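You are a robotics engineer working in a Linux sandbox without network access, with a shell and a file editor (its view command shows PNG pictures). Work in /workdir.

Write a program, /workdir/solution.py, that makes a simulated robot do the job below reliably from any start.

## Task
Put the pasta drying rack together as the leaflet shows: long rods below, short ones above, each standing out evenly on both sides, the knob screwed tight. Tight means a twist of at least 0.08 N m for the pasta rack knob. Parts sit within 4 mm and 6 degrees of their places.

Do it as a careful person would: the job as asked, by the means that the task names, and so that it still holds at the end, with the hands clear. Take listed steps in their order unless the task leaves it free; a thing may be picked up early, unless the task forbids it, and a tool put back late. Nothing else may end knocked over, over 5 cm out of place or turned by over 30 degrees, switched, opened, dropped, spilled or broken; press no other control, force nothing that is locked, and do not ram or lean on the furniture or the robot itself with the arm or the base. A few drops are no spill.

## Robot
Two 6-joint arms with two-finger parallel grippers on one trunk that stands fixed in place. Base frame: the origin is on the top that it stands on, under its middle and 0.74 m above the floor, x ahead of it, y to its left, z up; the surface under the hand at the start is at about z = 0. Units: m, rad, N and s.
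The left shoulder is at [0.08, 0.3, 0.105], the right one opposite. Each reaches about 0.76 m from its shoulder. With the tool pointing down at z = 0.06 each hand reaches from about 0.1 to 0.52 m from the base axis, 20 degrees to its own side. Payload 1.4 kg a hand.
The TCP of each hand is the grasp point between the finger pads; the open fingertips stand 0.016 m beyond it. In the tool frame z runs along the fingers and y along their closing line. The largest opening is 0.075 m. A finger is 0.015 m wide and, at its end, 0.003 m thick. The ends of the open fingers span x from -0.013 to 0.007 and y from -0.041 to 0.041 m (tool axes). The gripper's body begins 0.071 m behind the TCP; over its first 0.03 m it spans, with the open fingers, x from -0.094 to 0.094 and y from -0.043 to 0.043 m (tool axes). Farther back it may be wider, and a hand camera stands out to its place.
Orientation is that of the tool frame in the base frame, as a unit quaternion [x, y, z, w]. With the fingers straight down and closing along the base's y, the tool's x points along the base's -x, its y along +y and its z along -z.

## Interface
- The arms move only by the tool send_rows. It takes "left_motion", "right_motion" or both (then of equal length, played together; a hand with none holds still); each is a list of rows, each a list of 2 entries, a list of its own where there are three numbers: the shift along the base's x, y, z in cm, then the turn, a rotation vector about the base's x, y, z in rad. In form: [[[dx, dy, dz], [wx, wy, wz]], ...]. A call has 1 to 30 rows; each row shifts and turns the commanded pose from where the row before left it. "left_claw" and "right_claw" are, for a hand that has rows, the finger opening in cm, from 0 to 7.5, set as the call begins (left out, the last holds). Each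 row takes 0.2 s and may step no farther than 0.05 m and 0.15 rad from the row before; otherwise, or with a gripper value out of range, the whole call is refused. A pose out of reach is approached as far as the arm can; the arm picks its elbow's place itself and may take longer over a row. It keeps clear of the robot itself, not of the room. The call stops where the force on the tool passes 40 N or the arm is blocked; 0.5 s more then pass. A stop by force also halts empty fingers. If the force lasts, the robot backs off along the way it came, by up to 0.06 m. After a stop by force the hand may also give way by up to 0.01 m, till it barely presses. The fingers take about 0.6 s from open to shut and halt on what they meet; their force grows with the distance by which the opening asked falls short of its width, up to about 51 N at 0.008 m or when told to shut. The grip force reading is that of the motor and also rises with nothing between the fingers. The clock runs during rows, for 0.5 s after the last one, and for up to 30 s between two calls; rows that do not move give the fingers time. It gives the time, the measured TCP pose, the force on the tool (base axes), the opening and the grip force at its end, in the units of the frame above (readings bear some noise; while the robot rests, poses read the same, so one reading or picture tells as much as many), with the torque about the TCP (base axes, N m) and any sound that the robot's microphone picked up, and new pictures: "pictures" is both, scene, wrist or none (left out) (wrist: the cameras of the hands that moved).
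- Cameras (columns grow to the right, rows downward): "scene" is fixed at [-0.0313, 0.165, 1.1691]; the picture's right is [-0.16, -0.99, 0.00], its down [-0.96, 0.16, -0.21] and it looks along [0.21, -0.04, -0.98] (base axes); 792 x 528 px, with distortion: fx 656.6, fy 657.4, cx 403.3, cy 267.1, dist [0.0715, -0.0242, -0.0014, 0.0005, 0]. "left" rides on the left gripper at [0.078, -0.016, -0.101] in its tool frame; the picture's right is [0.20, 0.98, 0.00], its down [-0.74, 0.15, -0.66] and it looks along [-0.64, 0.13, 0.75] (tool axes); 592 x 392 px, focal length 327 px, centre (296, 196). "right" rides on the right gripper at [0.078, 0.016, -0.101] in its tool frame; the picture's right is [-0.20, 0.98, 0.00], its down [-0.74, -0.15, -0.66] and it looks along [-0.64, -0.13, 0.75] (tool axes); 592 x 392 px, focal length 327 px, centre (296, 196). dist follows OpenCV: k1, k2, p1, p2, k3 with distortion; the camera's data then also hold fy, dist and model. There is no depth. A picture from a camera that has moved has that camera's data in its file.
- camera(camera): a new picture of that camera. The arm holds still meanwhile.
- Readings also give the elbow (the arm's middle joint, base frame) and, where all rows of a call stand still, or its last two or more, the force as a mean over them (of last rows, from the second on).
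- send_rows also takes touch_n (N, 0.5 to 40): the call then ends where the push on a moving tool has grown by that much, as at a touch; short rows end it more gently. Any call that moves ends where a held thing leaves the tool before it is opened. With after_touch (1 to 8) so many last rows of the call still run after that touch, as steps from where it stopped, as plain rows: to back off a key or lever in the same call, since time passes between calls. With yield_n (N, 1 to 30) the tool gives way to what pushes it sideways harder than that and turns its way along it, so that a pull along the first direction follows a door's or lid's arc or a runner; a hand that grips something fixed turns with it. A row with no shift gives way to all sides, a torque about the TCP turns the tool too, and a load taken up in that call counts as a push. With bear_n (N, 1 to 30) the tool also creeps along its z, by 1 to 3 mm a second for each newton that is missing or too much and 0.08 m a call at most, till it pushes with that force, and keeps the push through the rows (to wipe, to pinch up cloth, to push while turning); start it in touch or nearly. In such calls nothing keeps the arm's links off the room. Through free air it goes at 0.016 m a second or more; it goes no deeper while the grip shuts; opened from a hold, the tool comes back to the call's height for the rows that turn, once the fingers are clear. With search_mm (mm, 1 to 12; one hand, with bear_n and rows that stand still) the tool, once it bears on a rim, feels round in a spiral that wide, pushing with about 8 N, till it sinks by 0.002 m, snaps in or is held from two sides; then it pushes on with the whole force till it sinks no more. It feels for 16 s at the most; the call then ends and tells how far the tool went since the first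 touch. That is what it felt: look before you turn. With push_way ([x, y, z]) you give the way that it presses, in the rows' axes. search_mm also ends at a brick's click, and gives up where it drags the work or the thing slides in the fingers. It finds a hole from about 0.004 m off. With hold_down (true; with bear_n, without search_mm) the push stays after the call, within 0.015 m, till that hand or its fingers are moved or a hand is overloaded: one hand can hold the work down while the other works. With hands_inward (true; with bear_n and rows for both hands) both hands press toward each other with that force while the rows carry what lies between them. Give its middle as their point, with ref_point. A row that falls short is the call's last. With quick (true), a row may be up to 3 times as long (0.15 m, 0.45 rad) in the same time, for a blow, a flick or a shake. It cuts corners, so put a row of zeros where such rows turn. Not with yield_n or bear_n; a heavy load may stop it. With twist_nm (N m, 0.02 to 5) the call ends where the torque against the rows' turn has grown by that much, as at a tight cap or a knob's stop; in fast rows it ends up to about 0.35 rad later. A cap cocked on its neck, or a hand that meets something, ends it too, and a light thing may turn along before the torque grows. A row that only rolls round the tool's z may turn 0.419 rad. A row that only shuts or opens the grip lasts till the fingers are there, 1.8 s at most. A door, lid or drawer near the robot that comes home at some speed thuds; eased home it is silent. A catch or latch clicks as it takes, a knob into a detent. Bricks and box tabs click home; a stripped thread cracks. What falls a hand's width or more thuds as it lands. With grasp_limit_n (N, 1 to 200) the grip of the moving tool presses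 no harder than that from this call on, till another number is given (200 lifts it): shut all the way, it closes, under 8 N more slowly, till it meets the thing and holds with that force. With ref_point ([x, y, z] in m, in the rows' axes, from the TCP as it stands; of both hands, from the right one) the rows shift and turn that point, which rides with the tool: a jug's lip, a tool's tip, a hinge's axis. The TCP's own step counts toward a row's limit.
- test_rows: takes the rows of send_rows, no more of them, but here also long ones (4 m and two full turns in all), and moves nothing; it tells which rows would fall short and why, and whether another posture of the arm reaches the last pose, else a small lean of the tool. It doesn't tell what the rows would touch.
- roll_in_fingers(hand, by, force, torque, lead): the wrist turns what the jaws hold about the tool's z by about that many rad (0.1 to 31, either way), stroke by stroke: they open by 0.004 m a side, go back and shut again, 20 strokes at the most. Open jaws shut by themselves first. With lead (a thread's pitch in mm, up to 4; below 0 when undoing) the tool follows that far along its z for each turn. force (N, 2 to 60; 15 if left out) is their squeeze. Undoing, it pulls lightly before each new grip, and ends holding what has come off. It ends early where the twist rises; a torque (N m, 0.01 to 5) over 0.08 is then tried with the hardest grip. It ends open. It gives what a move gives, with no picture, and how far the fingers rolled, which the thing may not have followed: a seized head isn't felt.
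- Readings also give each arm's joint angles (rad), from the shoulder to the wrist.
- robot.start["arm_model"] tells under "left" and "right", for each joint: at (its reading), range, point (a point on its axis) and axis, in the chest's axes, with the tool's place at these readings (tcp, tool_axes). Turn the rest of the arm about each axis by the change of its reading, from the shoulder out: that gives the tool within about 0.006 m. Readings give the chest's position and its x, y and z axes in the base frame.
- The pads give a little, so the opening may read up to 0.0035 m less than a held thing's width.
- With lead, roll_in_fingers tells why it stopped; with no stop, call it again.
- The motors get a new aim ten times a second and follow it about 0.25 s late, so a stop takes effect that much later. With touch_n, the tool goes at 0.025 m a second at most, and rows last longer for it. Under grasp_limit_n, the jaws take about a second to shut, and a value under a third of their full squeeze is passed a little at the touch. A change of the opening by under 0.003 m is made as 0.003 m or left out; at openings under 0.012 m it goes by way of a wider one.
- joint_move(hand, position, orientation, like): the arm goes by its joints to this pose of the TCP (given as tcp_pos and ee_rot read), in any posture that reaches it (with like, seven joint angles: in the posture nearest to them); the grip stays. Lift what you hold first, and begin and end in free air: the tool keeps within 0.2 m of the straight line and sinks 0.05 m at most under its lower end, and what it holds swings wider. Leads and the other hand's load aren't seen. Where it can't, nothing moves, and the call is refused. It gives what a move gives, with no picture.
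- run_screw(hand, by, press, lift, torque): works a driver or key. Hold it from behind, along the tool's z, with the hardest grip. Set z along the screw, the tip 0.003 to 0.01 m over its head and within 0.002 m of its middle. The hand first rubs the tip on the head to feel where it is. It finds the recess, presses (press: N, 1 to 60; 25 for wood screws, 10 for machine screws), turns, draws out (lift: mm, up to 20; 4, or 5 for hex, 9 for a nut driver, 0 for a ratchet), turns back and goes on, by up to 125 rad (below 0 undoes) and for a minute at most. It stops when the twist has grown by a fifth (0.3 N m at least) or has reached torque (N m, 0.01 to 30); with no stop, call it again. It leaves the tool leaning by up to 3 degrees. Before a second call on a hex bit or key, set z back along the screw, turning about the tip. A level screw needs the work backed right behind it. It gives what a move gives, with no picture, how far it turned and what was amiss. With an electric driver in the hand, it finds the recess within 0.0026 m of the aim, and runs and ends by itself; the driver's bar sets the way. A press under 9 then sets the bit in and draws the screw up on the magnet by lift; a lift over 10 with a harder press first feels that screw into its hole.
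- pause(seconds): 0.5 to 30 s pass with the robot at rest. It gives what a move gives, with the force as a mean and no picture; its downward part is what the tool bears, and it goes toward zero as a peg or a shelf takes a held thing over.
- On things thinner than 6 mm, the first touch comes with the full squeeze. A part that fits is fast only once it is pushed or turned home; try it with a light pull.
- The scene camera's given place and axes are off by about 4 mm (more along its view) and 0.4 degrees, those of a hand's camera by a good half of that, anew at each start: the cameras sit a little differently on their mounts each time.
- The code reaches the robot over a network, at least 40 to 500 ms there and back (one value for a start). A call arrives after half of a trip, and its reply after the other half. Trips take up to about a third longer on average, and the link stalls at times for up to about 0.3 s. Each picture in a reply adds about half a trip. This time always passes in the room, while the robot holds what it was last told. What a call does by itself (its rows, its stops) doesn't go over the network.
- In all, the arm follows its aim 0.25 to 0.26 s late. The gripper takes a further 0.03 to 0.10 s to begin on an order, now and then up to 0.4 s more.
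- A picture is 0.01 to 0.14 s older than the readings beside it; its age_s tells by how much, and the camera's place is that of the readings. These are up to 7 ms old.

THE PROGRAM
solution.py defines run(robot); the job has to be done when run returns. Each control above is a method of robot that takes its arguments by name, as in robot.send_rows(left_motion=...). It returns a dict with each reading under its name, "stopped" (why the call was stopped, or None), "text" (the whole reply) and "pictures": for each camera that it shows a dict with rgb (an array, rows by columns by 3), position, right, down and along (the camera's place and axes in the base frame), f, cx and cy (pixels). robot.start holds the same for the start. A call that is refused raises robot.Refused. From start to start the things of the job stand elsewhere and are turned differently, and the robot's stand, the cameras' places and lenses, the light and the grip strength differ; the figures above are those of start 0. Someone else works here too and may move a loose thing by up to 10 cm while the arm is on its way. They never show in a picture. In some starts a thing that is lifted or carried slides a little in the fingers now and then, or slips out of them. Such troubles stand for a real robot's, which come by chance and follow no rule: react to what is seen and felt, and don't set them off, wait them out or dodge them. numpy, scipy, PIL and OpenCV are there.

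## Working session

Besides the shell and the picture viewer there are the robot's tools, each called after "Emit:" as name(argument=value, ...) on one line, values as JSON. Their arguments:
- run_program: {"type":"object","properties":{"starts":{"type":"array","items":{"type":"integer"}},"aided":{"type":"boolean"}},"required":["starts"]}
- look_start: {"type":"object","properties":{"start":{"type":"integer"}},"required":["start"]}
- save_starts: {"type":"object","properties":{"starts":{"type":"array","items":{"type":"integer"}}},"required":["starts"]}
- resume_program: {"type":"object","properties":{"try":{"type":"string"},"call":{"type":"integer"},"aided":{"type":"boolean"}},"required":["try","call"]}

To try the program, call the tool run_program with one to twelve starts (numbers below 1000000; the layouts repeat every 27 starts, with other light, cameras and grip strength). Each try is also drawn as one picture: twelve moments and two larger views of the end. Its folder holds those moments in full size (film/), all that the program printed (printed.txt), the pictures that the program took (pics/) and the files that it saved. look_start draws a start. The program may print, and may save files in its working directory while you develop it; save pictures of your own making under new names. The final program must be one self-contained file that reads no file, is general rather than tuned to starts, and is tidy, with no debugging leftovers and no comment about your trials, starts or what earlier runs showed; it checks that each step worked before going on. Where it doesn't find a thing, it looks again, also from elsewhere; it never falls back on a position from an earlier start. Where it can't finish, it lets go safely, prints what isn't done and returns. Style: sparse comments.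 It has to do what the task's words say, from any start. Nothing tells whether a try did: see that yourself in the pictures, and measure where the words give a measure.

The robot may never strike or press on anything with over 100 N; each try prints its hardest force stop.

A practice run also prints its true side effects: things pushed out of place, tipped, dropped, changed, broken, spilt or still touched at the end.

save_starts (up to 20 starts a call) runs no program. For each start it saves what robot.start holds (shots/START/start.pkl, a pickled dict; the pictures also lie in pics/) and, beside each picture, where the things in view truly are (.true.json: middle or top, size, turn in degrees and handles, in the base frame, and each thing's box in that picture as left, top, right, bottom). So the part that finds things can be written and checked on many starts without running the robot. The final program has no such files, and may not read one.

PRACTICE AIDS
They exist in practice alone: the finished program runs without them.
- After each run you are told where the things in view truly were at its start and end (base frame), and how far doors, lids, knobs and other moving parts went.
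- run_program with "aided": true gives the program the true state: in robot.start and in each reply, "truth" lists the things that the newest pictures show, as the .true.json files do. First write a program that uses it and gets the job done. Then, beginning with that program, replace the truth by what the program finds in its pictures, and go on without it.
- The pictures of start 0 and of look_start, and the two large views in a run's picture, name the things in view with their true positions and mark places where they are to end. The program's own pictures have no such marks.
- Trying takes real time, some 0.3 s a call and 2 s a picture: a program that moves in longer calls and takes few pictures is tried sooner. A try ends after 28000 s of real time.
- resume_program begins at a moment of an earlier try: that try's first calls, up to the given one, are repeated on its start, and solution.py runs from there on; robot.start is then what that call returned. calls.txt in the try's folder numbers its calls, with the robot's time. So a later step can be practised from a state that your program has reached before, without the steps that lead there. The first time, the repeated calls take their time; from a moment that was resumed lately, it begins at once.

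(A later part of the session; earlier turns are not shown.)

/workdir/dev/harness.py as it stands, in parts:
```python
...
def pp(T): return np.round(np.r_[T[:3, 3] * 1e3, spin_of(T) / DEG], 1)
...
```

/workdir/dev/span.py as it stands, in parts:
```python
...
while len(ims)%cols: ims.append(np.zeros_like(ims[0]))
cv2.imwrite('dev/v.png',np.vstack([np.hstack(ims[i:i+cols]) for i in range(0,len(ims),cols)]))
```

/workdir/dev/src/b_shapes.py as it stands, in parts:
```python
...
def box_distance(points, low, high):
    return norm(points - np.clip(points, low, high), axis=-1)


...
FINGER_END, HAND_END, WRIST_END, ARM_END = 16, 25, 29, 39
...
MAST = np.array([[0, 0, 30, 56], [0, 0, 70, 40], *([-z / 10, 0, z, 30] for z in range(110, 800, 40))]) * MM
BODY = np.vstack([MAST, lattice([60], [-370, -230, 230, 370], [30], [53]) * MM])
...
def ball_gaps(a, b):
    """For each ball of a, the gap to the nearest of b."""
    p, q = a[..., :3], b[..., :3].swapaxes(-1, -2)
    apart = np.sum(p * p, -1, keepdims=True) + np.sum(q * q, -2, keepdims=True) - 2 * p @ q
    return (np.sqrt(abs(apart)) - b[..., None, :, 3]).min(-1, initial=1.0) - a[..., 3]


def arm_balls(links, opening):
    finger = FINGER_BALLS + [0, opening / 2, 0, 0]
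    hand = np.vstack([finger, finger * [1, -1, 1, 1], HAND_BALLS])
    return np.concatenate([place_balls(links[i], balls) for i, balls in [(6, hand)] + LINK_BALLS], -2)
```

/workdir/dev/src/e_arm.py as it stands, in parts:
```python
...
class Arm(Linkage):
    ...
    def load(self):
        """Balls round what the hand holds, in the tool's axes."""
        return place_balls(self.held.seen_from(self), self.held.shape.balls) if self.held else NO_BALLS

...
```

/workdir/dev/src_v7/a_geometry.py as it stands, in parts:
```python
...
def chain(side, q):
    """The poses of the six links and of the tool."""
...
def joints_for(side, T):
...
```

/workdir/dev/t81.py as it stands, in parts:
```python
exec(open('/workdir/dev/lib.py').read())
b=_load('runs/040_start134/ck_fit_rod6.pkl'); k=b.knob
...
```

```bash
cd /workdir; cat > dev/t82.py <<'E'
exec(open('/workdir/dev/lib.py').read())
o=pickle.load(open('runs/041_start134/probe.pkl','rb'))
o=[(s,T,"body" in r) for s,T,r in o if r.startswith('every') or "robot's body" in r]
bad=np.array([b for *_,b in o]); print(len(o),bad.sum())
B=np.array([arm_balls(chain(s,joints_for(s,T)),0.058)[:ARM_END-2] for s,T,_ in o])
def rep(name,g):
    t=g[bad].max(); print(f'{name:40s} worst refused gap {t*1e3:6.1f}; allowed below that {np.sum(g[~bad]<t)}/{np.sum(~bad)}; least allowed {g[~bad].min()*1e3:.1f}', np.round(np.sort(g[bad])[-5:]*1e3,1))
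rep('now',ball_gaps(B,BODY[-4:]).min(1))
print('now rejects', np.sum(ball_gaps(B,BODY[-4:]).min(1)[~bad]<0.013))
res=[]
for hx in (0,0.02,0.036):
  for hy in (0.06,0.08,0.1):
    for z in (0,0.02,0.03,0.04,0.05,0.06):
        g=(box_distance(B[...,:3],(0.06-hx,-0.3-hy,-1),(0.06+hx,-0.3+hy,z))-B[...,3]).min(1)
        res.append((np.sum(g[~bad]<np.sort(g[bad])[-3]),hx,hy,z,g))
for n,hx,hy,z,g in sorted(res,key=lambda r:r[0])[:8]: rep(f'box {hx} {hy} {z} ({n})',g)
g=ball_gaps(B,BODY[-4:]); 
for i in np.argsort(-g.min(1)+9*~bad)[:8]: print(o[i][0],pp(o[i][1]),g[i].argmin(),round(g[i].min()*1e3,1),'mast',round(ball_gaps(B[i],MAST).min()*1e3,1))
E
python dev/t82.py
```

```text
505 142
now                                      worst refused gap   12.9; allowed below that 167/363; least allowed -33.2 [ 4.1  4.9  5.5  8.  12.9]
now rejects 168
box 0.02 0.08 0.04 (80)                  worst refused gap   44.7; allowed below that 159/363; least allowed 5.1 [36.7 37.9 38.1 41.4 44.7]
box 0 0.06 0.03 (89)                     worst refused gap   67.2; allowed below that 114/363; least allowed 29.6 [64.7 64.8 65.  66.3 67.2]
box 0.02 0.08 0.05 (89)                  worst refused gap   44.7; allowed below that 190/363; least allowed 3.2 [34.5 35.3 36.4 36.7 44.7]
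box 0.02 0.06 0.04 (93)                  worst refused gap   56.0; allowed below that 123/363; least allowed 24.3 [52.4 52.8 53.4 53.6 56. ]
box 0 0.06 0.04 (94)                     worst refused gap   65.0; allowed below that 116/363; least allowed 28.8 [61.6 61.8 62.8 64.7 65. ]
box 0.02 0.08 0.06 (98)                  worst refused gap   44.7; allowed below that 216/363; least allowed 1.0 [33.5 33.6 35.3 36.7 44.7]
box 0 0.06 0.05 (100)                    worst refused gap   65.0; allowed below that 143/363; least allowed 27.7 [58.4 59.5 61.3 64.7 65. ]
box 0 0.06 0.02 (103)                    worst refused gap   72.5; allowed below that 133/363; least allowed 31.3 [67.5 69.2 70.  70.1 72.5]
-1 [ 218.1 -125.2   17.7  -70.5  119.2   29.2] 22 12.9 mast 145.0
-1 [ 206.  -395.1   18.  -168.7  -45.5  -22.2] 20 8.0 mast 161.8
-1 [ 183.  -396.8   18.  -165.4  -54.1  -21.8] 20 5.5 mast 167.8
-1 [ 224.5 -144.2   17.8 -169.4   -3.9  -58.3] 21 4.9 mast 65.7
-1 [ 222.9 -374.9   57.8 -155.9  -42.2  -53.7] 20 4.1 mast 173.3
-1 [  51.2 -123.    18.    53.4  171.9   -0. ] 15 3.4 mast 19.4
-1 [ 189.  -436.1   18.  -176.3  -16.4  -23.2] 20 3.2 mast 160.1
-1 [ 149.9 -428.3   18.  -178.2  -25.2   -0. ] 15 2.5 mast 141.5
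```

```bash
cd /workdir; cat >> dev/t82.py <<'E'
ys=np.arange(-0.08,-0.52,-0.02); P=np.array([T[:3,3] for _,T,_ in o]); low=P[:,2]<0.03
print('      ',' '.join(f'{y*100:4.0f}' for y in ys))
for x in np.arange(0.2,-0.03,-0.02):
    row=[]
    for y in ys:
        m=low&(abs(P[:,0]-x)<0.01)&(abs(P[:,1]-y)<0.01); row.append(f'{np.sum(m&~bad):2d}/{m.sum()}' if m.any() else '    ')
    print(f'x {x*100:4.0f}',' '.join(row))
E
python dev/t82.py | tail -13
```

```text
         -8  -10  -12  -14  -16  -18  -20  -22  -24  -26  -28  -30  -32  -34  -36  -38  -40  -42  -44  -46  -48  -50
x   20       1/2  1/2  4/4       3/3  2/3  0/1  4/5       2/2                 1/2  1/2  2/3  0/1  1/1  1/1  0/2  0/1
x   18  1/1  3/5  2/2  1/3       5/5  8/9  1/1  1/1  1/1                 2/2       1/1  2/4  4/4  1/3       1/1     
x   16  1/1  2/2  4/4  4/4  7/7  6/6  1/2  4/6  1/1  1/1                 1/1  1/1  1/1  1/1  4/4  2/2               
x   14       3/4  2/2  6/6  3/4  3/4  5/6  1/1                                     1/1  1/1  3/4  0/2  2/2  0/1     
x   12       3/3  4/4  6/7  3/5  5/9  0/4  1/1                                               1/1  1/3  3/3          
x   10       2/3  3/3  6/8  3/6  3/3  0/4                                                         0/1  1/1  1/1  1/1
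x    8       3/3  6/6  9/10  2/3  0/2                                                              0/1  0/1          
x    6       2/2 13/15  5/8  1/4  0/7                                                              0/1  0/1  1/1     
x    4            5/5  5/6  0/6  0/4  0/1                                                              1/1  1/1     
x    2            3/3  2/4  0/1  0/2                                                                        1/1  1/2
x    0                 2/2  0/1                                                                        0/1  1/1     
x   -2                 1/1  0/1                                                                                     
```

```bash
cd /workdir; cat dev/src/*.py > solution.py; rm -rf dev/src_v8; cp -r dev/src dev/src_v8; cp solution.py dev/solution_042.py; python dev/lint.py; python -c "import solution; print('ok')"; wc -l solution.py; grep -n "open(\|pickle\|truth\|log(" solution.py
```

```text
unused ['_', 'run']
local unused marks {'eye'}
local unused spare_bite {'hold'}
local unused marks {'eye'}
2172 lines; longest 137
ok
2171 solution.py
662:    r, g, b = np.moveaxis(np.log(rgb + 6), -1, 0)
947:    tone = np.log(cv2.blur(sample(view.rgb, view.project(lines)[0]), (5, 1)) + 12) @ (np.eye(3) - 0.2)
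```

Emit:
run_program(starts=[136,137,138,139,140,141,142,143,144,145,146,147])

```text
start 136: the program ran to its end; ended at 2065 s after 756 calls; force stops 0; side effects: none; picture: runs/042_start136/film.png
truly, at the start (base frame, m): pasta rack foot middle [0.217, 0.146, 0.015], turned 161.0 degrees; pasta rack post middle [0.555, -0.116, 0.017], turned -121.0 degrees; long drying rod middle [0.266, 0.446, 0.018], turned -103.0 degrees; long drying rod middle [0.31, 0.435, 0.018], turned -103.0 degrees; long drying rod middle [0.355, 0.424, 0.018], turned -103.0 degrees; long drying rod middle [0.4, 0.414, 0.018], turned -103.0 degrees; short drying rod middle [0.143, -0.141, 0.018], turned -57.0 degrees; short drying rod middle [0.182, -0.116, 0.018], turned -57.0 degrees; short drying rod middle [0.22, -0.091, 0.018], turned -57.0 degrees; pasta rack knob middle [0.291, -0.343, 0.016], turned -105.0 degrees; pasta rack leaflet middle [0.581, 0.303, 0.133], turned -97.0 degrees; long rod rest middle [0.333, 0.43, 0.009], turned -103.0 degrees; short rod rest middle [0.182, -0.116, 0.009], turned -57.0 degrees
truly, at the end (base frame, m): pasta rack foot middle [0.244, 0.084, 0.015], turned 8.0 degrees; pasta rack post middle [0.244, 0.084, 0.144], turned -173.0 degrees; long drying rod middle [0.243, 0.084, 0.112], turned -128.0 degrees; long drying rod middle [0.243, 0.085, 0.139], turned -82.0 degrees; long drying rod middle [0.244, 0.084, 0.166], turned -38.0 degrees; long drying rod middle [0.243, 0.084, 0.085], turned -173.0 degrees; short drying rod middle [0.244, 0.084, 0.247], turned 97.0 degrees; short drying rod middle [0.244, 0.085, 0.22], turned -127.0 degrees; short drying rod middle [0.242, 0.084, 0.193], turned -172.0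 degrees; pasta rack knob middle [0.244, 0.084, 0.281], turned -60.0 degrees; long rod rest middle [0.332, 0.43, 0.009], turned -104.0 degrees; short rod rest middle [0.182, -0.116, 0.009], turned -57.0 degrees; pasta rack leaflet middle [0.581, 0.303, 0.133], turned -97.0 degrees

start 137: the program ran to its end; ended at 2190 s after 777 calls; force stops 0; side effects: none; picture: runs/042_start137/film.png
truly, at the start (base frame, m): pasta rack foot middle [0.256, 0.055, 0.015], turned -67.0 degrees; pasta rack post middle [0.479, -0.242, 0.017], turned -105.0 degrees; long drying rod middle [0.251, 0.33, 0.018], turned -74.0 degrees; long drying rod middle [0.295, 0.343, 0.018], turned -74.0 degrees; long drying rod middle [0.339, 0.356, 0.018], turned -74.0 degrees; long drying rod middle [0.383, 0.369, 0.018], turned -74.0 degrees; short drying rod middle [0.173, -0.24, 0.018], turned -73.0 degrees; short drying rod middle [0.217, -0.226, 0.018], turned -73.0 degrees; short drying rod middle [0.261, -0.212, 0.018], turned -73.0 degrees; pasta rack knob middle [0.196, -0.45, 0.016], turned -162.0 degrees; long rod rest middle [0.317, 0.349, 0.009], turned -74.0 degrees; short rod rest middle [0.217, -0.226, 0.009], turned -73.0 degrees; pasta rack leaflet middle [0.664, 0.257, 0.133], turned -96.0 degrees
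truly, at the end (base frame, m): pasta rack foot middle [0.234, 0.141, 0.015], turned 142.0 degrees; pasta rack post middle [0.234, 0.141, 0.144], turned -39.0 degrees; long drying rod middle [0.235, 0.141, 0.112], turned -174.0 degrees; long drying rod middle [0.234, 0.141, 0.139], turned -129.0 degrees; long drying rod middle [0.234, 0.14, 0.166], turned -85.0 degrees; long drying rod middle [0.235, 0.141, 0.085], turned -40.0 degrees; short drying rod middle [0.235, 0.142, 0.247], turned -129.0 degrees; short drying rod middle [0.235, 0.141, 0.22], turned -174.0 degrees; short drying rod middle [0.235, 0.141, 0.193], turned 141.0 degrees; pasta rack knob middle [0.234, 0.141, 0.281], turned -24.0 degrees; short rod rest middle [0.218, -0.225, 0.009], turned -72.0 degrees; long rod rest middle [0.315, 0.349, 0.009], turned -74.0 degrees

start 138: the program ran to its end; ended at 2251 s after 800 calls; force stops 0; side effects: none; picture: runs/042_start138/film.png
truly, at the start (base frame, m): pasta rack foot middle [0.317, 0.25, 0.015], turned -69.0 degrees; pasta rack post middle [0.426, -0.048, 0.017], turned -117.0 degrees; long drying rod middle [0.307, 0.524, 0.018], turned -71.0 degrees; long drying rod middle [0.35, 0.539, 0.018], turned -71.0 degrees; long drying rod middle [0.394, 0.554, 0.018], turned -71.0 degrees; long drying rod middle [0.437, 0.569, 0.018], turned -71.0 degrees; short drying rod middle [0.144, -0.025, 0.018], turned -66.0 degrees; short drying rod middle [0.186, -0.006, 0.018], turned -66.0 degrees; short drying rod middle [0.228, 0.013, 0.018], turned -66.0 degrees; pasta rack knob middle [0.593, 0.107, 0.016], turned 50.0 degrees; long rod rest middle [0.372, 0.547, 0.009], turned -71.0 degrees; short rod rest middle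 [0.186, -0.006, 0.009], turned -66.0 degrees
truly, at the end (base frame, m): pasta rack foot middle [0.316, 0.284, 0.015], turned -134.0 degrees; pasta rack post middle [0.316, 0.284, 0.144], turned 45.0 degrees; long drying rod middle [0.316, 0.284, 0.139], turned 134.0 degrees; long drying rod middle [0.316, 0.284, 0.166], turned -1.0 degrees; long drying rod middle [0.316, 0.284, 0.085], turned 45.0 degrees; long drying rod middle [0.316, 0.286, 0.112], turned 90.0 degrees; short drying rod middle [0.316, 0.285, 0.22], turned -90.0 degrees; short drying rod middle [0.315, 0.286, 0.247], turned 135.0 degrees; short drying rod middle [0.316, 0.284, 0.193], turned -135.0 degrees; pasta rack knob middle [0.316, 0.284, 0.281], turned 6.0 degrees; short rod rest middle [0.186, -0.007, 0.009], turned -65.0 degrees
the short rod does not show in its place; trying again

start 139: the program ran to its end; ended at 1926 s after 685 calls; force stops 0; side effects: none; picture: runs/042_start139/film.png
truly, at the start (base frame, m): pasta rack foot middle [0.22, 0.058, 0.015], turned -101.0 degrees; pasta rack post middle [0.43, -0.195, 0.017], turned -147.0 degrees; long drying rod middle [0.202, 0.328, 0.018], turned -81.0 degrees; long drying rod middle [0.247, 0.335, 0.018], turned -81.0 degrees; long drying rod middle [0.292, 0.343, 0.018], turned -81.0 degrees; long drying rod middle [0.338, 0.35, 0.018], turned -81.0 degrees; short drying rod middle [0.186, -0.231, 0.018], turned -81.0 degrees; short drying rod middle [0.231, -0.223, 0.018], turned -81.0 degrees; short drying rod middle [0.276, -0.216, 0.018], turned -81.0 degrees; pasta rack knob middle [0.255, -0.398, 0.016], turned 63.0 degrees; long rod rest middle [0.27, 0.339, 0.009], turned -81.0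 degrees; pasta rack leaflet middle [0.579, 0.241, 0.133], turned -84.0 degrees; short rod rest middle [0.231, -0.223, 0.009], turned -81.0 degrees
truly, at the end (base frame, m): pasta rack foot middle [0.224, 0.059, 0.015], turned 157.0 degrees; pasta rack post middle [0.224, 0.059, 0.144], turned -23.0 degrees; long drying rod middle [0.225, 0.059, 0.112], turned 23.0 degrees; long drying rod middle [0.224, 0.061, 0.166], turned -67.0 degrees; long drying rod middle [0.225, 0.06, 0.139], turned -112.0 degrees; long drying rod middle [0.224, 0.059, 0.085], turned -22.0 degrees; short drying rod middle [0.224, 0.059, 0.247], turned -112.0 degrees; short drying rod middle [0.225, 0.06, 0.22], turned -157.0 degrees; short drying rod middle [0.225, 0.059, 0.193], turned 157.0 degrees; pasta rack knob middle [0.224, 0.059, 0.281], turned -6.0 degrees; long rod rest middle [0.27, 0.339, 0.009], turned -81.0 degrees; short rod rest middle [0.23, -0.223, 0.009], turned -81.0 degrees; pasta rack leaflet middle [0.579, 0.241, 0.133], turned -84.0 degrees

start 140: the program ran to its end; ended at 2257 s after 789 calls; force stops 0; side effects: none; picture: runs/042_start140/film.png
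truly, at the start (base frame, m): pasta rack foot middle [0.246, -0.085, 0.015], turned -124.0 degrees; pasta rack post middle [0.465, -0.353, 0.017], turned -127.0 degrees; long drying rod middle [0.162, 0.197, 0.018], turned -78.0 degrees; long drying rod middle [0.207, 0.207, 0.018], turned -78.0 degrees; long drying rod middle [0.252, 0.216, 0.018], turned -78.0 degrees; long drying rod middle [0.298, 0.225, 0.018], turned -78.0 degrees; short drying rod middle [0.257, -0.363, 0.018], turned -66.0 degrees; short drying rod middle [0.299, -0.344, 0.018], turned -66.0 degrees; short drying rod middle [0.341, -0.326, 0.018], turned -66.0 degrees; pasta rack knob middle [0.352, -0.49, 0.016], turned 134.0 degrees; short rod rest middle [0.299, -0.344, 0.009], turned -66.0 degrees; pasta rack leaflet middle [0.558, 0.167, 0.133], turned -105.0 degrees; long rod rest middle [0.23, 0.211, 0.009], turned -78.0 degrees
truly, at the end (base frame, m): pasta rack foot middle [0.253, -0.087, 0.015], turned 107.0 degrees; pasta rack post middle [0.253, -0.087, 0.144], turned -73.0 degrees; long drying rod middle [0.253, -0.088, 0.166], turned 62.0 degrees; long drying rod middle [0.251, -0.088, 0.139], turned -163.0 degrees; long drying rod middle [0.253, -0.088, 0.112], turned 152.0 degrees; long drying rod middle [0.252, -0.087, 0.085], turned -73.0 degrees; short drying rod middle [0.251, -0.088, 0.247], turned -163.0 degrees; short drying rod middle [0.252, -0.087, 0.22], turned 152.0 degrees; short drying rod middle [0.253, -0.088, 0.193], turned 107.0 degrees; pasta rack knob middle [0.253, -0.087, 0.281], turned 30.0 degrees; short rod rest middle [0.299, -0.344, 0.009], turned -67.0 degrees; long rod rest middle [0.229, 0.211, 0.009], turned -78.0 degrees; pasta rack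 leaflet middle [0.558, 0.167, 0.133], turned -105.0 degrees

start 141: the program ran to its end; ended at 2211 s after 726 calls; force stops 0; side effects: none; picture: runs/042_start141/film.png
truly, at the start (base frame, m): pasta rack foot middle [0.191, 0.043, 0.015], turned -59.0 degrees; pasta rack post middle [0.458, -0.225, 0.017], turned -139.0 degrees; long drying rod middle [0.213, 0.342, 0.018], turned -76.0 degrees; long drying rod middle [0.258, 0.353, 0.018], turned -76.0 degrees; long drying rod middle [0.302, 0.364, 0.018], turned -76.0 degrees; long drying rod middle [0.347, 0.375, 0.018], turned -76.0 degrees; short drying rod middle [0.253, -0.223, 0.018], turned -124.0 degrees; short drying rod middle [0.291, -0.249, 0.018], turned -124.0 degrees; short drying rod middle [0.329, -0.275, 0.018], turned -124.0 degrees; pasta rack knob middle [0.356, -0.495, 0.016], turned 121.0 degrees; short rod rest middle [0.291, -0.249, 0.009], turned -124.0 degrees; long rod rest middle [0.28, 0.359, 0.009], turned -76.0 degrees; pasta rack leaflet middle [0.598, 0.163, 0.133], turned -77.0 degrees
truly, at the end (base frame, m): pasta rack foot middle [0.206, 0.063, 0.015], turned 8.0 degrees; pasta rack post middle [0.206, 0.063, 0.144], turned -173.0 degrees; long drying rod middle [0.206, 0.063, 0.166], turned -37.0 degrees; long drying rod middle [0.206, 0.062, 0.139], turned -83.0 degrees; long drying rod middle [0.206, 0.063, 0.112], turned -128.0 degrees; long drying rod middle [0.208, 0.064, 0.085], turned -172.0 degrees; short drying rod middle [0.206, 0.063, 0.247], turned 97.0 degrees; short drying rod middle [0.207, 0.064, 0.22], turned 52.0 degrees; short drying rod middle [0.205, 0.063, 0.193], turned -172.0 degrees; pasta rack knob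 middle [0.206, 0.063, 0.281], turned 173.0 degrees; long rod rest middle [0.278, 0.358, 0.009], turned -76.0 degrees; short rod rest middle [0.292, -0.25, 0.009], turned -124.0 degrees; pasta rack leaflet middle [0.598, 0.163, 0.133], turned -77.0 degrees

start 142: the program ran to its end; ended at 2040 s after 769 calls; force stops 0; side effects: none; picture: runs/042_start142/film.png
truly, at the start (base frame, m): pasta rack foot middle [0.198, 0.002, 0.015], turned 59.0 degrees; pasta rack post middle [0.517, -0.246, 0.017], turned -150.0 degrees; long drying rod middle [0.204, 0.309, 0.018], turned -100.0 degrees; long drying rod middle [0.249, 0.301, 0.018], turned -100.0 degrees; long drying rod middle [0.294, 0.293, 0.018], turned -100.0 degrees; long drying rod middle [0.34, 0.285, 0.018], turned -100.0 degrees; short drying rod middle [0.25, -0.248, 0.018], turned -99.0 degrees; short drying rod middle [0.295, -0.255, 0.018], turned -99.0 degrees; short drying rod middle [0.341, -0.262, 0.018], turned -99.0 degrees; pasta rack knob middle [0.293, -0.435, 0.016], turned 43.0 degrees; short rod rest middle [0.295, -0.255, 0.009], turned -99.0 degrees; long rod rest middle [0.272, 0.297, 0.009], turned -100.0 degrees; pasta rack leaflet middle [0.587, 0.222, 0.133], turned -108.0 degrees
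truly, at the end (base frame, m): pasta rack foot middle [0.237, -0.046, 0.015], turned 38.0 degrees; pasta rack post middle [0.237, -0.046, 0.144], turned 37.0 degrees; long drying rod middle [0.238, -0.047, 0.139], turned 129.0 degrees; long drying rod middle [0.235, -0.046, 0.166], turned 174.0 degrees; long drying rod middle [0.237, -0.045, 0.112], turned -98.0 degrees; long drying rod middle [0.237, -0.046, 0.085], turned 39.0 degrees; short drying rod middle [0.238, -0.046, 0.193], turned 39.0 degrees; short drying rod middle [0.237, -0.047, 0.22], turned -98.0 degrees; short drying rod middle [0.237, -0.046, 0.247], turned -54.0 degrees; pasta rack knob middle [0.237, -0.046, 0.281], turned 36.0 degrees; short rod rest middle [0.303, -0.242, 0.009], turned -98.0 degrees; long rod rest middle [0.27, 0.298, 0.009], turned -100.0 degrees; pasta rack leaflet middle [0.587, 0.222, 0.133], turned -108.0 degrees
the right arm cannot go that way; trying again
the right arm cannot go that way; trying again
the short rod is not where it was seen; trying again

start 143: the program ran to its end; ended at 1749 s after 647 calls; force stops 0; side effects: none; picture: runs/042_start143/film.png
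truly, at the start (base frame, m): pasta rack foot middle [0.289, -0.047, 0.015], turned -22.0 degrees; pasta rack post middle [0.443, -0.4, 0.017], turned -120.0 degrees; long drying rod middle [0.222, 0.267, 0.018], turned -89.0 degrees; long drying rod middle [0.268, 0.267, 0.018], turned -89.0 degrees; long drying rod middle [0.314, 0.268, 0.018], turned -89.0 degrees; long drying rod middle [0.36, 0.269, 0.018], turned -89.0 degrees; short drying rod middle [0.26, -0.299, 0.018], turned -94.0 degrees; short drying rod middle [0.306, -0.302, 0.018], turned -94.0 degrees; short drying rod middle [0.352, -0.305, 0.018], turned -94.0 degrees; pasta rack knob middle [0.188, -0.264, 0.016], turned 68.0 degrees; short rod rest middle [0.306, -0.302, 0.009], turned -94.0 degrees; long rod rest middle [0.291, 0.268, 0.009], turned -89.0 degrees; pasta rack leaflet middle [0.583, 0.047, 0.133], turned -93.0 degrees
truly, at the end (base frame, m): pasta rack foot middle [0.369, 0.01, 0.015], turned -92.0 degrees; pasta rack post middle [0.369, 0.01, 0.144], turned -93.0 degrees; long drying rod middle [0.369, 0.01, 0.112], turned 131.0 degrees; long drying rod middle [0.368, 0.009, 0.085], turned 87.0 degrees; long drying rod middle [0.369, 0.011, 0.166], turned -139.0 degrees; long drying rod middle [0.367, 0.01, 0.139], turned -4.0 degrees; short drying rod middle [0.37, 0.01, 0.247], turned 177.0 degrees; short drying rod middle [0.37, 0.009, 0.22], turned 133.0 degrees; short drying rod middle [0.369, 0.01, 0.193], turned 88.0 degrees; pasta rack knob middle [0.369, 0.01, 0.281], turned 94.0 degrees; long rod rest middle [0.291, 0.268, 0.009], turned -89.0 degrees; short rod rest middle [0.304, -0.302, 0.009], turned -94.0 degrees
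the right arm cannot go that way; trying again

start 144: the program ran to its end; ended at 1960 s after 697 calls; force stops 0; side effects: none; picture: runs/042_start144/film.png
truly, at the start (base frame, m): pasta rack foot middle [0.246, 0.059, 0.015], turned -95.0 degrees; pasta rack post middle [0.443, -0.197, 0.017], turned -115.0 degrees; long drying rod middle [0.237, 0.359, 0.018], turned -81.0 degrees; long drying rod middle [0.283, 0.367, 0.018], turned -81.0 degrees; long drying rod middle [0.328, 0.374, 0.018], turned -81.0 degrees; long drying rod middle [0.373, 0.381, 0.018], turned -81.0 degrees; short drying rod middle [0.248, -0.195, 0.018], turned -87.0 degrees; short drying rod middle [0.294, -0.192, 0.018], turned -87.0 degrees; short drying rod middle [0.34, -0.189, 0.018], turned -87.0 degrees; pasta rack knob middle [0.181, -0.183, 0.016], turned 107.0 degrees; long rod rest middle [0.305, 0.37, 0.009], turned -81.0 degrees; short rod rest middle [0.294, -0.192, 0.009], turned -87.0 degrees; pasta rack leaflet middle [0.584, 0.183, 0.133], turned -93.0 degrees
truly, at the end (base frame, m): pasta rack foot middle [0.231, 0.067, 0.015], turned 71.0 degrees; pasta rack post middle [0.231, 0.067, 0.144], turned -110.0 degrees; long drying rod middle [0.23, 0.067, 0.139], turned -20.0 degrees; long drying rod middle [0.231, 0.067, 0.166], turned 25.0 degrees; long drying rod middle [0.23, 0.066, 0.112], turned -65.0 degrees; long drying rod middle [0.23, 0.066, 0.085], turned -110.0 degrees; short drying rod middle [0.231, 0.067, 0.247], turned 160.0 degrees; short drying rod middle [0.231, 0.065, 0.22], turned -65.0 degrees; short drying rod middle [0.23, 0.067, 0.193], turned -109.0 degrees; pasta rack knob middle [0.231, 0.067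, 0.281], turned 63.0 degrees; short rod rest middle [0.294, -0.192, 0.009], turned -87.0 degrees; long rod rest middle [0.305, 0.37, 0.009], turned -81.0 degrees; pasta rack leaflet middle [0.584, 0.183, 0.133], turned -93.0 degrees

start 145: the program ran to its end; ended at 2258 s after 769 calls; force stops 0; side effects: none; picture: runs/042_start145/film.png
truly, at the start (base frame, m): pasta rack foot middle [0.313, 0.05, 0.015], turned -72.0 degrees; pasta rack post middle [0.424, -0.307, 0.017], turned -139.0 degrees; long drying rod middle [0.213, 0.364, 0.018], turned -101.0 degrees; long drying rod middle [0.259, 0.355, 0.018], turned -101.0 degrees; long drying rod middle [0.304, 0.347, 0.018], turned -101.0 degrees; long drying rod middle [0.349, 0.338, 0.018], turned -101.0 degrees; short drying rod middle [0.197, -0.232, 0.018], turned -99.0 degrees; short drying rod middle [0.243, -0.239, 0.018], turned -99.0 degrees; short drying rod middle [0.288, -0.247, 0.018], turned -99.0 degrees; pasta rack knob middle [0.632, -0.253, 0.016], turned 106.0 degrees; long rod rest middle [0.281, 0.351, 0.009], turned -101.0 degrees; pasta rack leaflet middle [0.563, 0.217, 0.133], turned -88.0 degrees; short rod rest middle [0.243, -0.239, 0.009], turned -99.0 degrees
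truly, at the end (base frame, m): pasta rack foot middle [0.364, 0.11, 0.015], turned 76.0 degrees; pasta rack post middle [0.364, 0.11, 0.144], turned -105.0 degrees; long drying rod middle [0.365, 0.11, 0.112], turned -60.0 degrees; long drying rod middle [0.365, 0.109, 0.139], turned -14.0 degrees; long drying rod middle [0.364, 0.109, 0.085], turned -104.0 degrees; long drying rod middle [0.365, 0.111, 0.166], turned 31.0 degrees; short drying rod middle [0.363, 0.11, 0.247], turned 165.0 degrees; short drying rod middle [0.364, 0.11, 0.22], turned 120.0 degrees; short drying rod middle [0.364, 0.109, 0.193], turned -104.0 degrees; pasta rack knob middle [0.364, 0.11, 0.281], turned -37.0 degrees; long rod rest middle [0.282, 0.35, 0.009], turned -100.0 degrees; short rod rest middle [0.241, -0.239, 0.009], turned -100.0 degrees; pasta rack leaflet middle [0.563, 0.217, 0.133], turned -88.0 degrees

start 146: the program ran to its end; ended at 1952 s after 751 calls; force stops 0; side effects: none; picture: runs/042_start146/film.png
truly, at the start (base frame, m): pasta rack foot middle [0.266, 0.092, 0.015], turned -171.0 degrees; pasta rack post middle [0.451, -0.063, 0.017], turned -139.0 degrees; long drying rod middle [0.227, 0.387, 0.018], turned -89.0 degrees; long drying rod middle [0.273, 0.388, 0.018], turned -89.0 degrees; long drying rod middle [0.319, 0.388, 0.018], turned -89.0 degrees; long drying rod middle [0.365, 0.389, 0.018], turned -89.0 degrees; short drying rod middle [0.214, -0.177, 0.018], turned -69.0 degrees; short drying rod middle [0.257, -0.161, 0.018], turned -69.0 degrees; short drying rod middle [0.299, -0.144, 0.018], turned -69.0 degrees; long rod rest middle [0.296, 0.388, 0.009], turned -89.0 degrees; short rod rest middle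 [0.257, -0.161, 0.009], turned -69.0 degrees; pasta rack leaflet middle [0.646, 0.302, 0.133], turned -80.0 degrees
truly, at the end (base frame, m): pasta rack foot middle [0.266, 0.099, 0.015], turned 90.0 degrees; pasta rack post middle [0.266, 0.099, 0.144], turned -91.0 degrees; long drying rod middle [0.266, 0.098, 0.112], turned -45.0 degrees; long drying rod middle [0.266, 0.098, 0.166], turned 43.0 degrees; long drying rod middle [0.265, 0.098, 0.139], turned -1.0 degrees; long drying rod middle [0.266, 0.098, 0.085], turned -91.0 degrees; short drying rod middle [0.266, 0.098, 0.22], turned 134.0 degrees; short drying rod middle [0.265, 0.098, 0.247], turned 179.0 degrees; short drying rod middle [0.267, 0.098, 0.193], turned 89.0 degrees; pasta rack knob middle [0.266, 0.099, 0.281], turned -38.0 degrees; long rod rest middle [0.295, 0.388, 0.009], turned -90.0 degrees; short rod rest middle [0.256, -0.161, 0.009], turned -69.0 degrees; pasta rack leaflet middle [0.646, 0.302, 0.133], turned -80.0 degrees

start 147: the program ran to its end; ended at 1809 s after 688 calls; force stops 0; side effects: none; picture: runs/042_start147/film.png
truly, at the start (base frame, m): pasta rack foot middle [0.393, 0.245, 0.015], turned 178.0 degrees; pasta rack post middle [0.401, -0.09, 0.017], turned -129.0 degrees; long drying rod middle [0.2, 0.56, 0.018], turned -82.0 degrees; long drying rod middle [0.246, 0.567, 0.018], turned -82.0 degrees; long drying rod middle [0.291, 0.573, 0.018], turned -82.0 degrees; long drying rod middle [0.337, 0.58, 0.018], turned -82.0 degrees; short drying rod middle [0.182, 0.069, 0.018], turned -119.0 degrees; short drying rod middle [0.223, 0.047, 0.018], turned -119.0 degrees; short drying rod middle [0.263, 0.025, 0.018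], turned -119.0 degrees; pasta rack knob middle [0.262, -0.211, 0.016], turned 141.0 degrees; pasta rack leaflet middle [0.636, 0.472, 0.133], turned -95.0 degrees; short rod rest middle [0.223, 0.047, 0.009], turned -119.0 degrees; long rod rest middle [0.268, 0.57, 0.009], turned -82.0 degrees
truly, at the end (base frame, m): pasta rack foot middle [0.397, 0.242, 0.015], turned 133.0 degrees; pasta rack post middle [0.397, 0.242, 0.144], turned -48.0 degrees; long drying rod middle [0.395, 0.242, 0.112], turned 176.0 degrees; long drying rod middle [0.396, 0.241, 0.166], turned 88.0 degrees; long drying rod middle [0.397, 0.242, 0.139], turned 41.0 degrees; long drying rod middle [0.396, 0.242, 0.085], turned 132.0 degrees; short drying rod middle [0.397, 0.242, 0.22], turned -2.0 degrees; short drying rod middle [0.397, 0.242, 0.247], turned -138.0 degrees; short drying rod middle [0.396, 0.241, 0.193], turned -48.0 degrees; pasta rack knob middle [0.397, 0.242, 0.281], turned 168.0 degrees; short rod rest middle [0.221, 0.048, 0.009], turned -119.0 degrees; long rod rest middle [0.268, 0.57, 0.009], turned -82.0 degrees
```

```bash
cd /workdir; python - <<'E'
import cv2,numpy as np,glob
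ims=[]
for n in range(136,148):
    f=sorted(glob.glob(f'runs/042_start{n}/film/*.png'))[-1]; im=cv2.imread(f); im=cv2.resize(im,(480,int(480*im.shape[0]/im.shape[1])),interpolation=cv2.INTER_AREA)
    cv2.putText(im,str(n),(5,22),0,0.8,(0,255,255),2); ims.append(im)
cv2.imwrite('dev/v.png',np.vstack([np.hstack(ims[i:i+4]) for i in range(0,12,4)]))
E
for n in $(seq 136 147); do echo $n $(cat runs/042_start$n/printed.txt | tr '\n' '|'); done; ls runs/042_start142; head -3 runs/042_start142/calls.txt; cat dev/span.py
```

```text
136
137
138 the short rod does not show in its place; trying again|
139
140
141
142 the right arm cannot go that way; trying again|the right arm cannot go that way; trying again|the short rod is not where it was seen; trying again|
143 the right arm cannot go that way; trying again|
144
145
146
147
calls.txt
film
film.png
pics
printed.txt
solution.py
1 0.1 s camera
2 2.6 s send_rows
3 5.8 s send_rows
import sys,glob,cv2,numpy as np,re
d,a,b=sys.argv[1],float(sys.argv[2]),float(sys.argv[3]); cols=int(sys.argv[4]) if len(sys.argv)>4 else 4
C=[l.split() for l in open(f'runs/{d}/calls.txt')]; cams=[c for c in C if c[3]=='camera']
P=[p for p in sorted(glob.glob(f'runs/{d}/pics/*.png')) if '/000_' not in p]
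print(len(cams),len(P),P[-1])
ims=[]; w=1400//cols
for c,p in zip(cams,P):
    if a<=float(c[1])<=b:
        im=cv2.resize(cv2.imread(p),(w,w*2//3),interpolation=cv2.INTER_AREA); cv2.putText(im,f'{c[0]} {c[1]} {p.split("/")[-1][:-4]}',(3,14),0,0.5,(0,255,0),2); ims.append(im)
while len(ims)%cols: ims.append(np.zeros_like(ims[0]))
cv2.imwrite('dev/v.png',np.vstack([np.hstack(ims[i:i+cols]) for i in range(0,len(ims),cols)]))
```

View /workdir/dev/v.png

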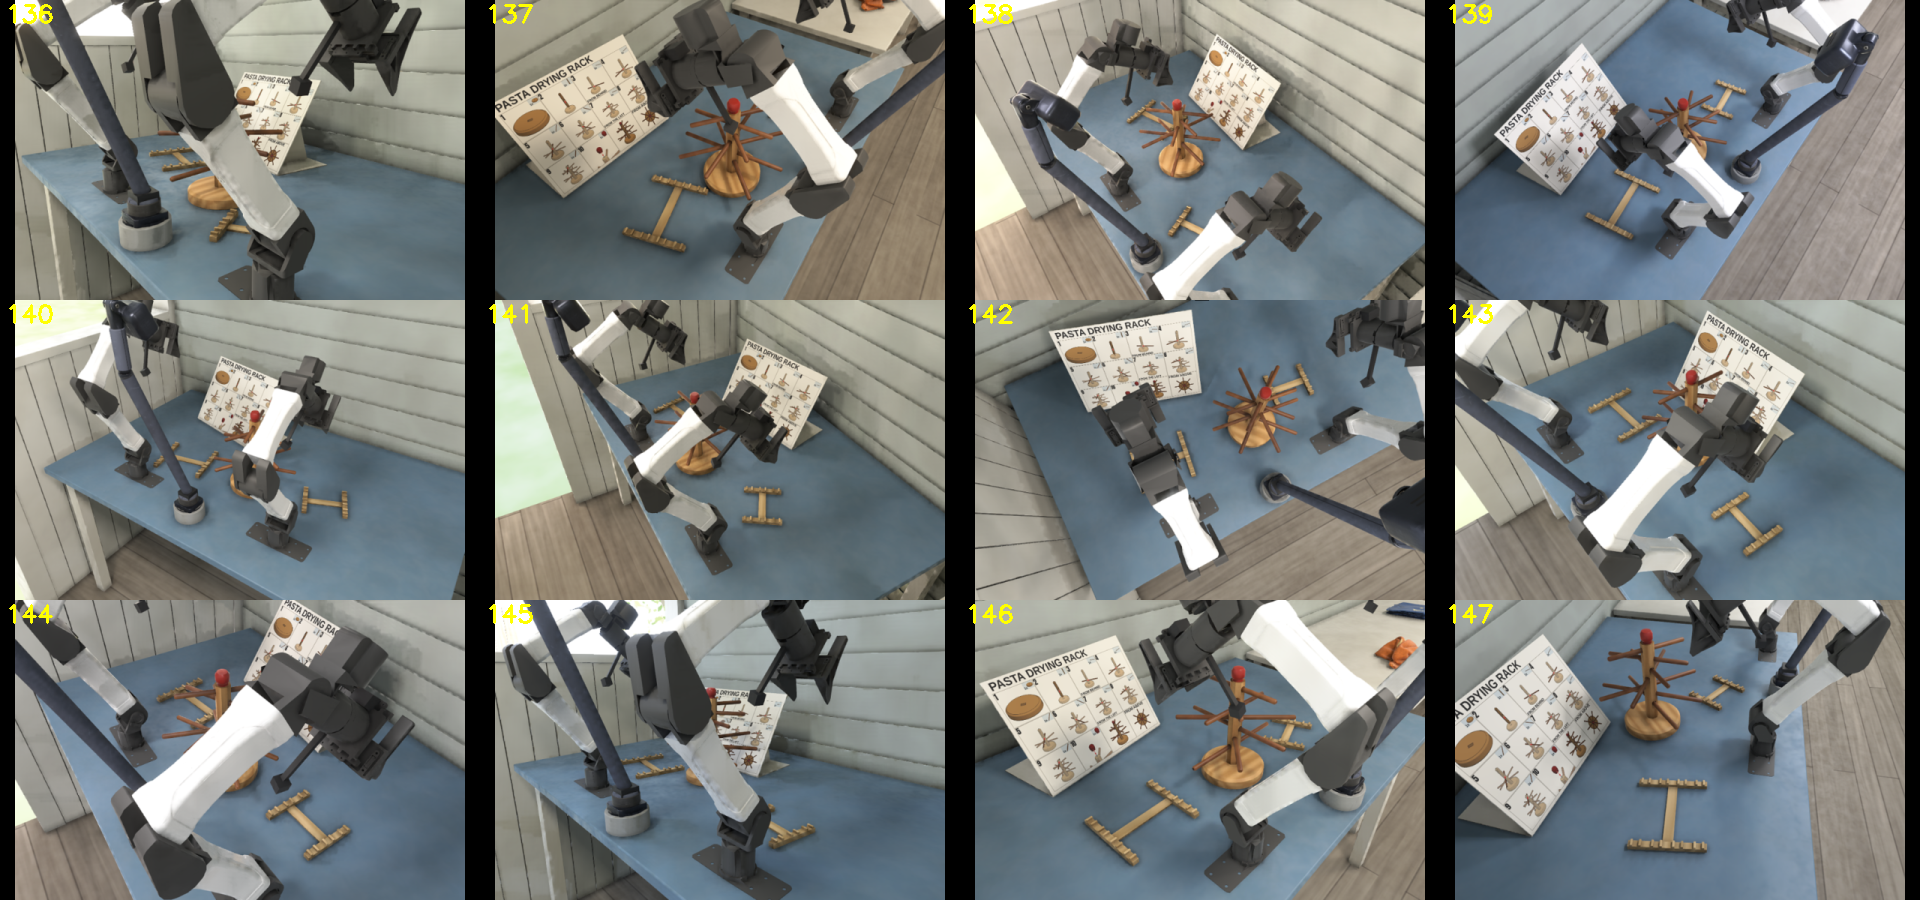

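View /workdir/runs/042_start142/film.png

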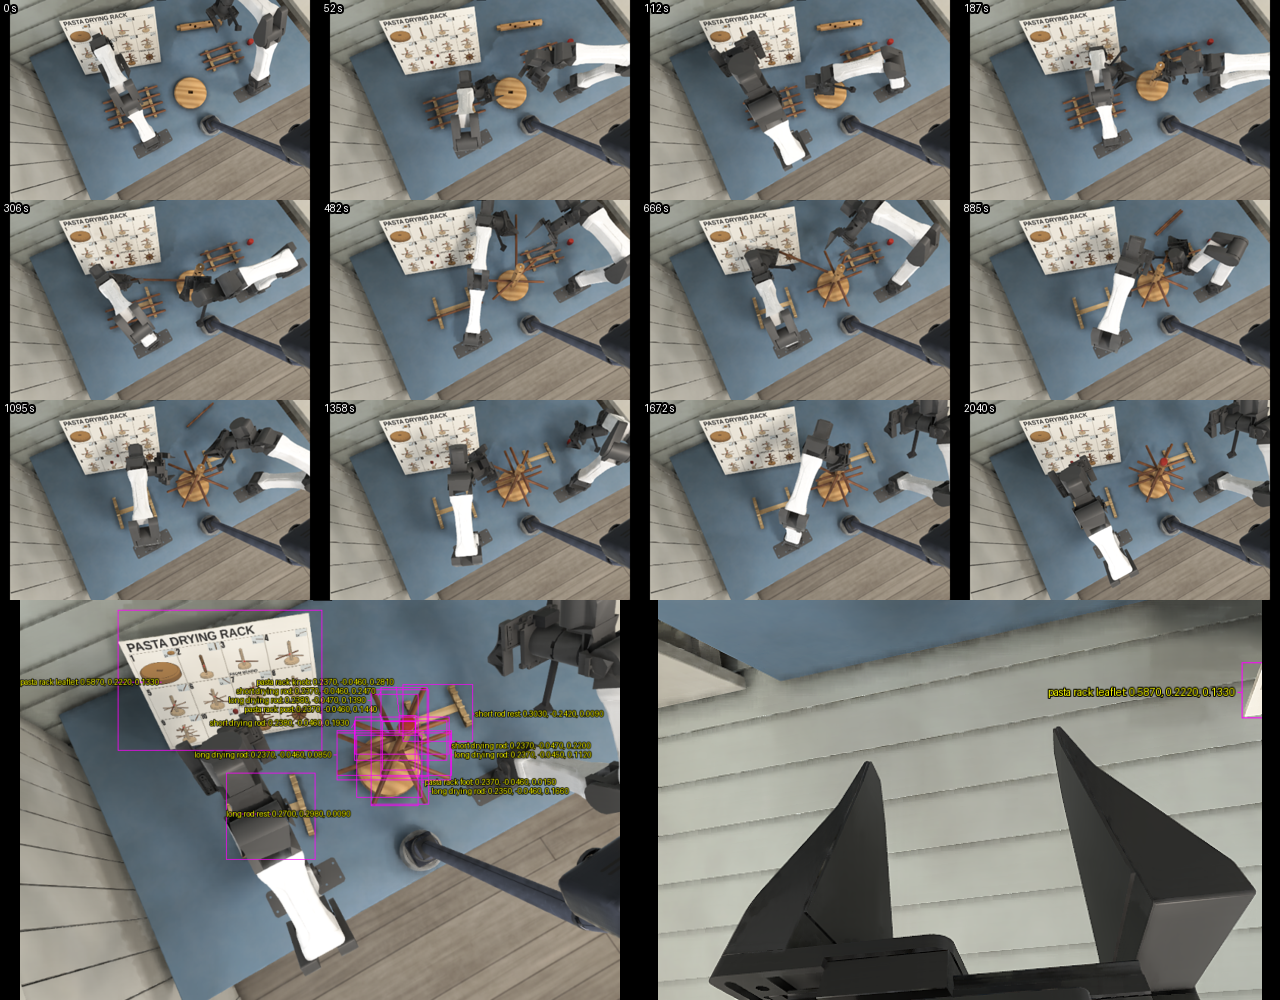

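```bash
cd /workdir; python dev/span.py 042_start142 735 1000 6
```

```text
251 251 runs/042_start142/pics/830_left.png
```

View /workdir/dev/v.png

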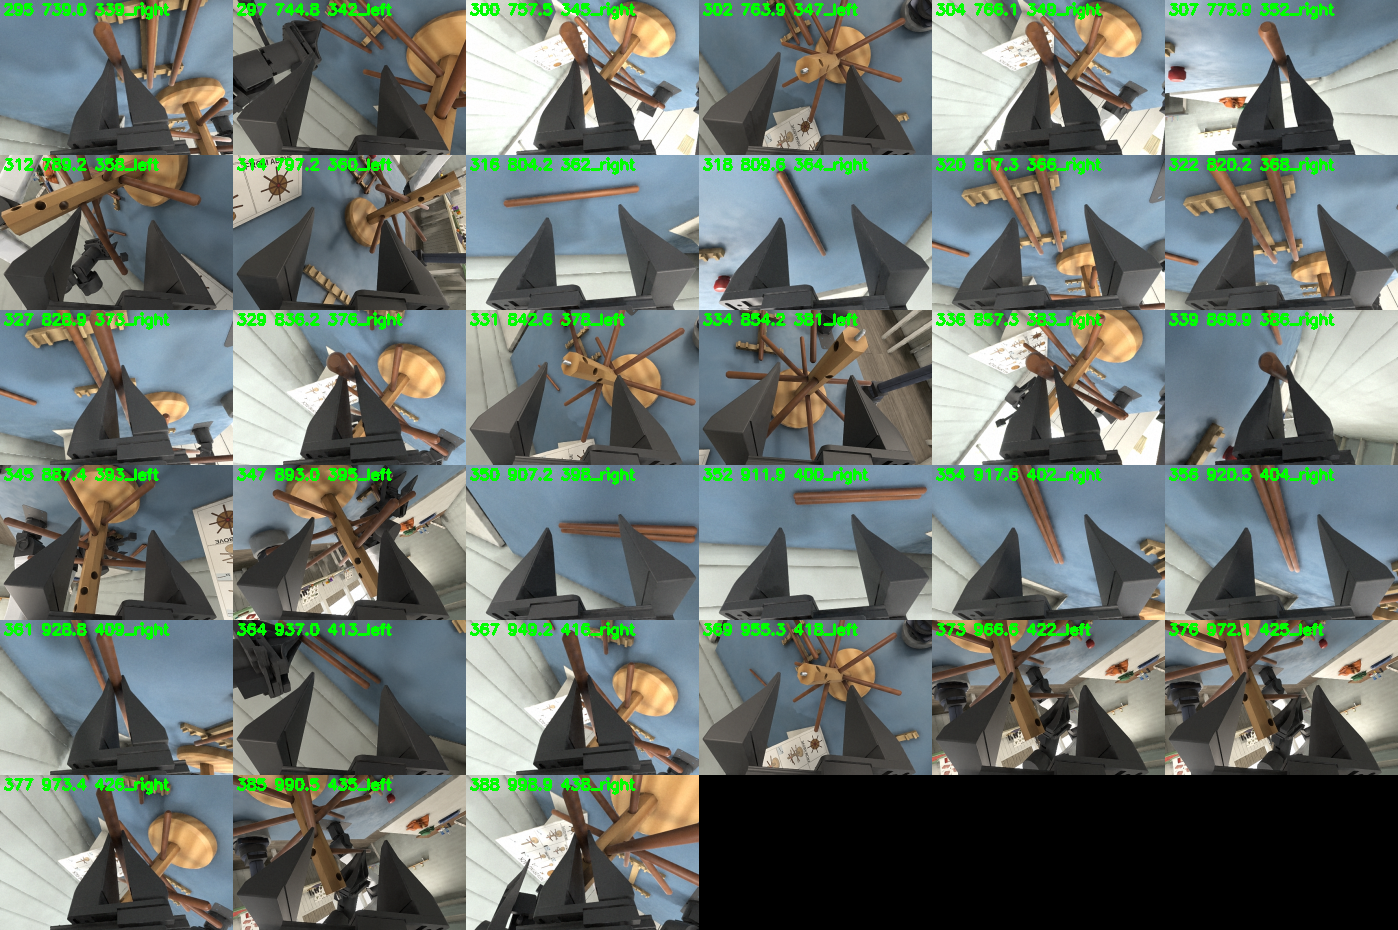

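```bash
cd /workdir; python - <<'E'
import cv2,numpy as np
ims=[cv2.imread(f'runs/042_start{n}/film.png')[:600] for n in (143,138)]
cv2.imwrite('dev/v.png',np.vstack(ims))
E
```

```text
(no output)
```

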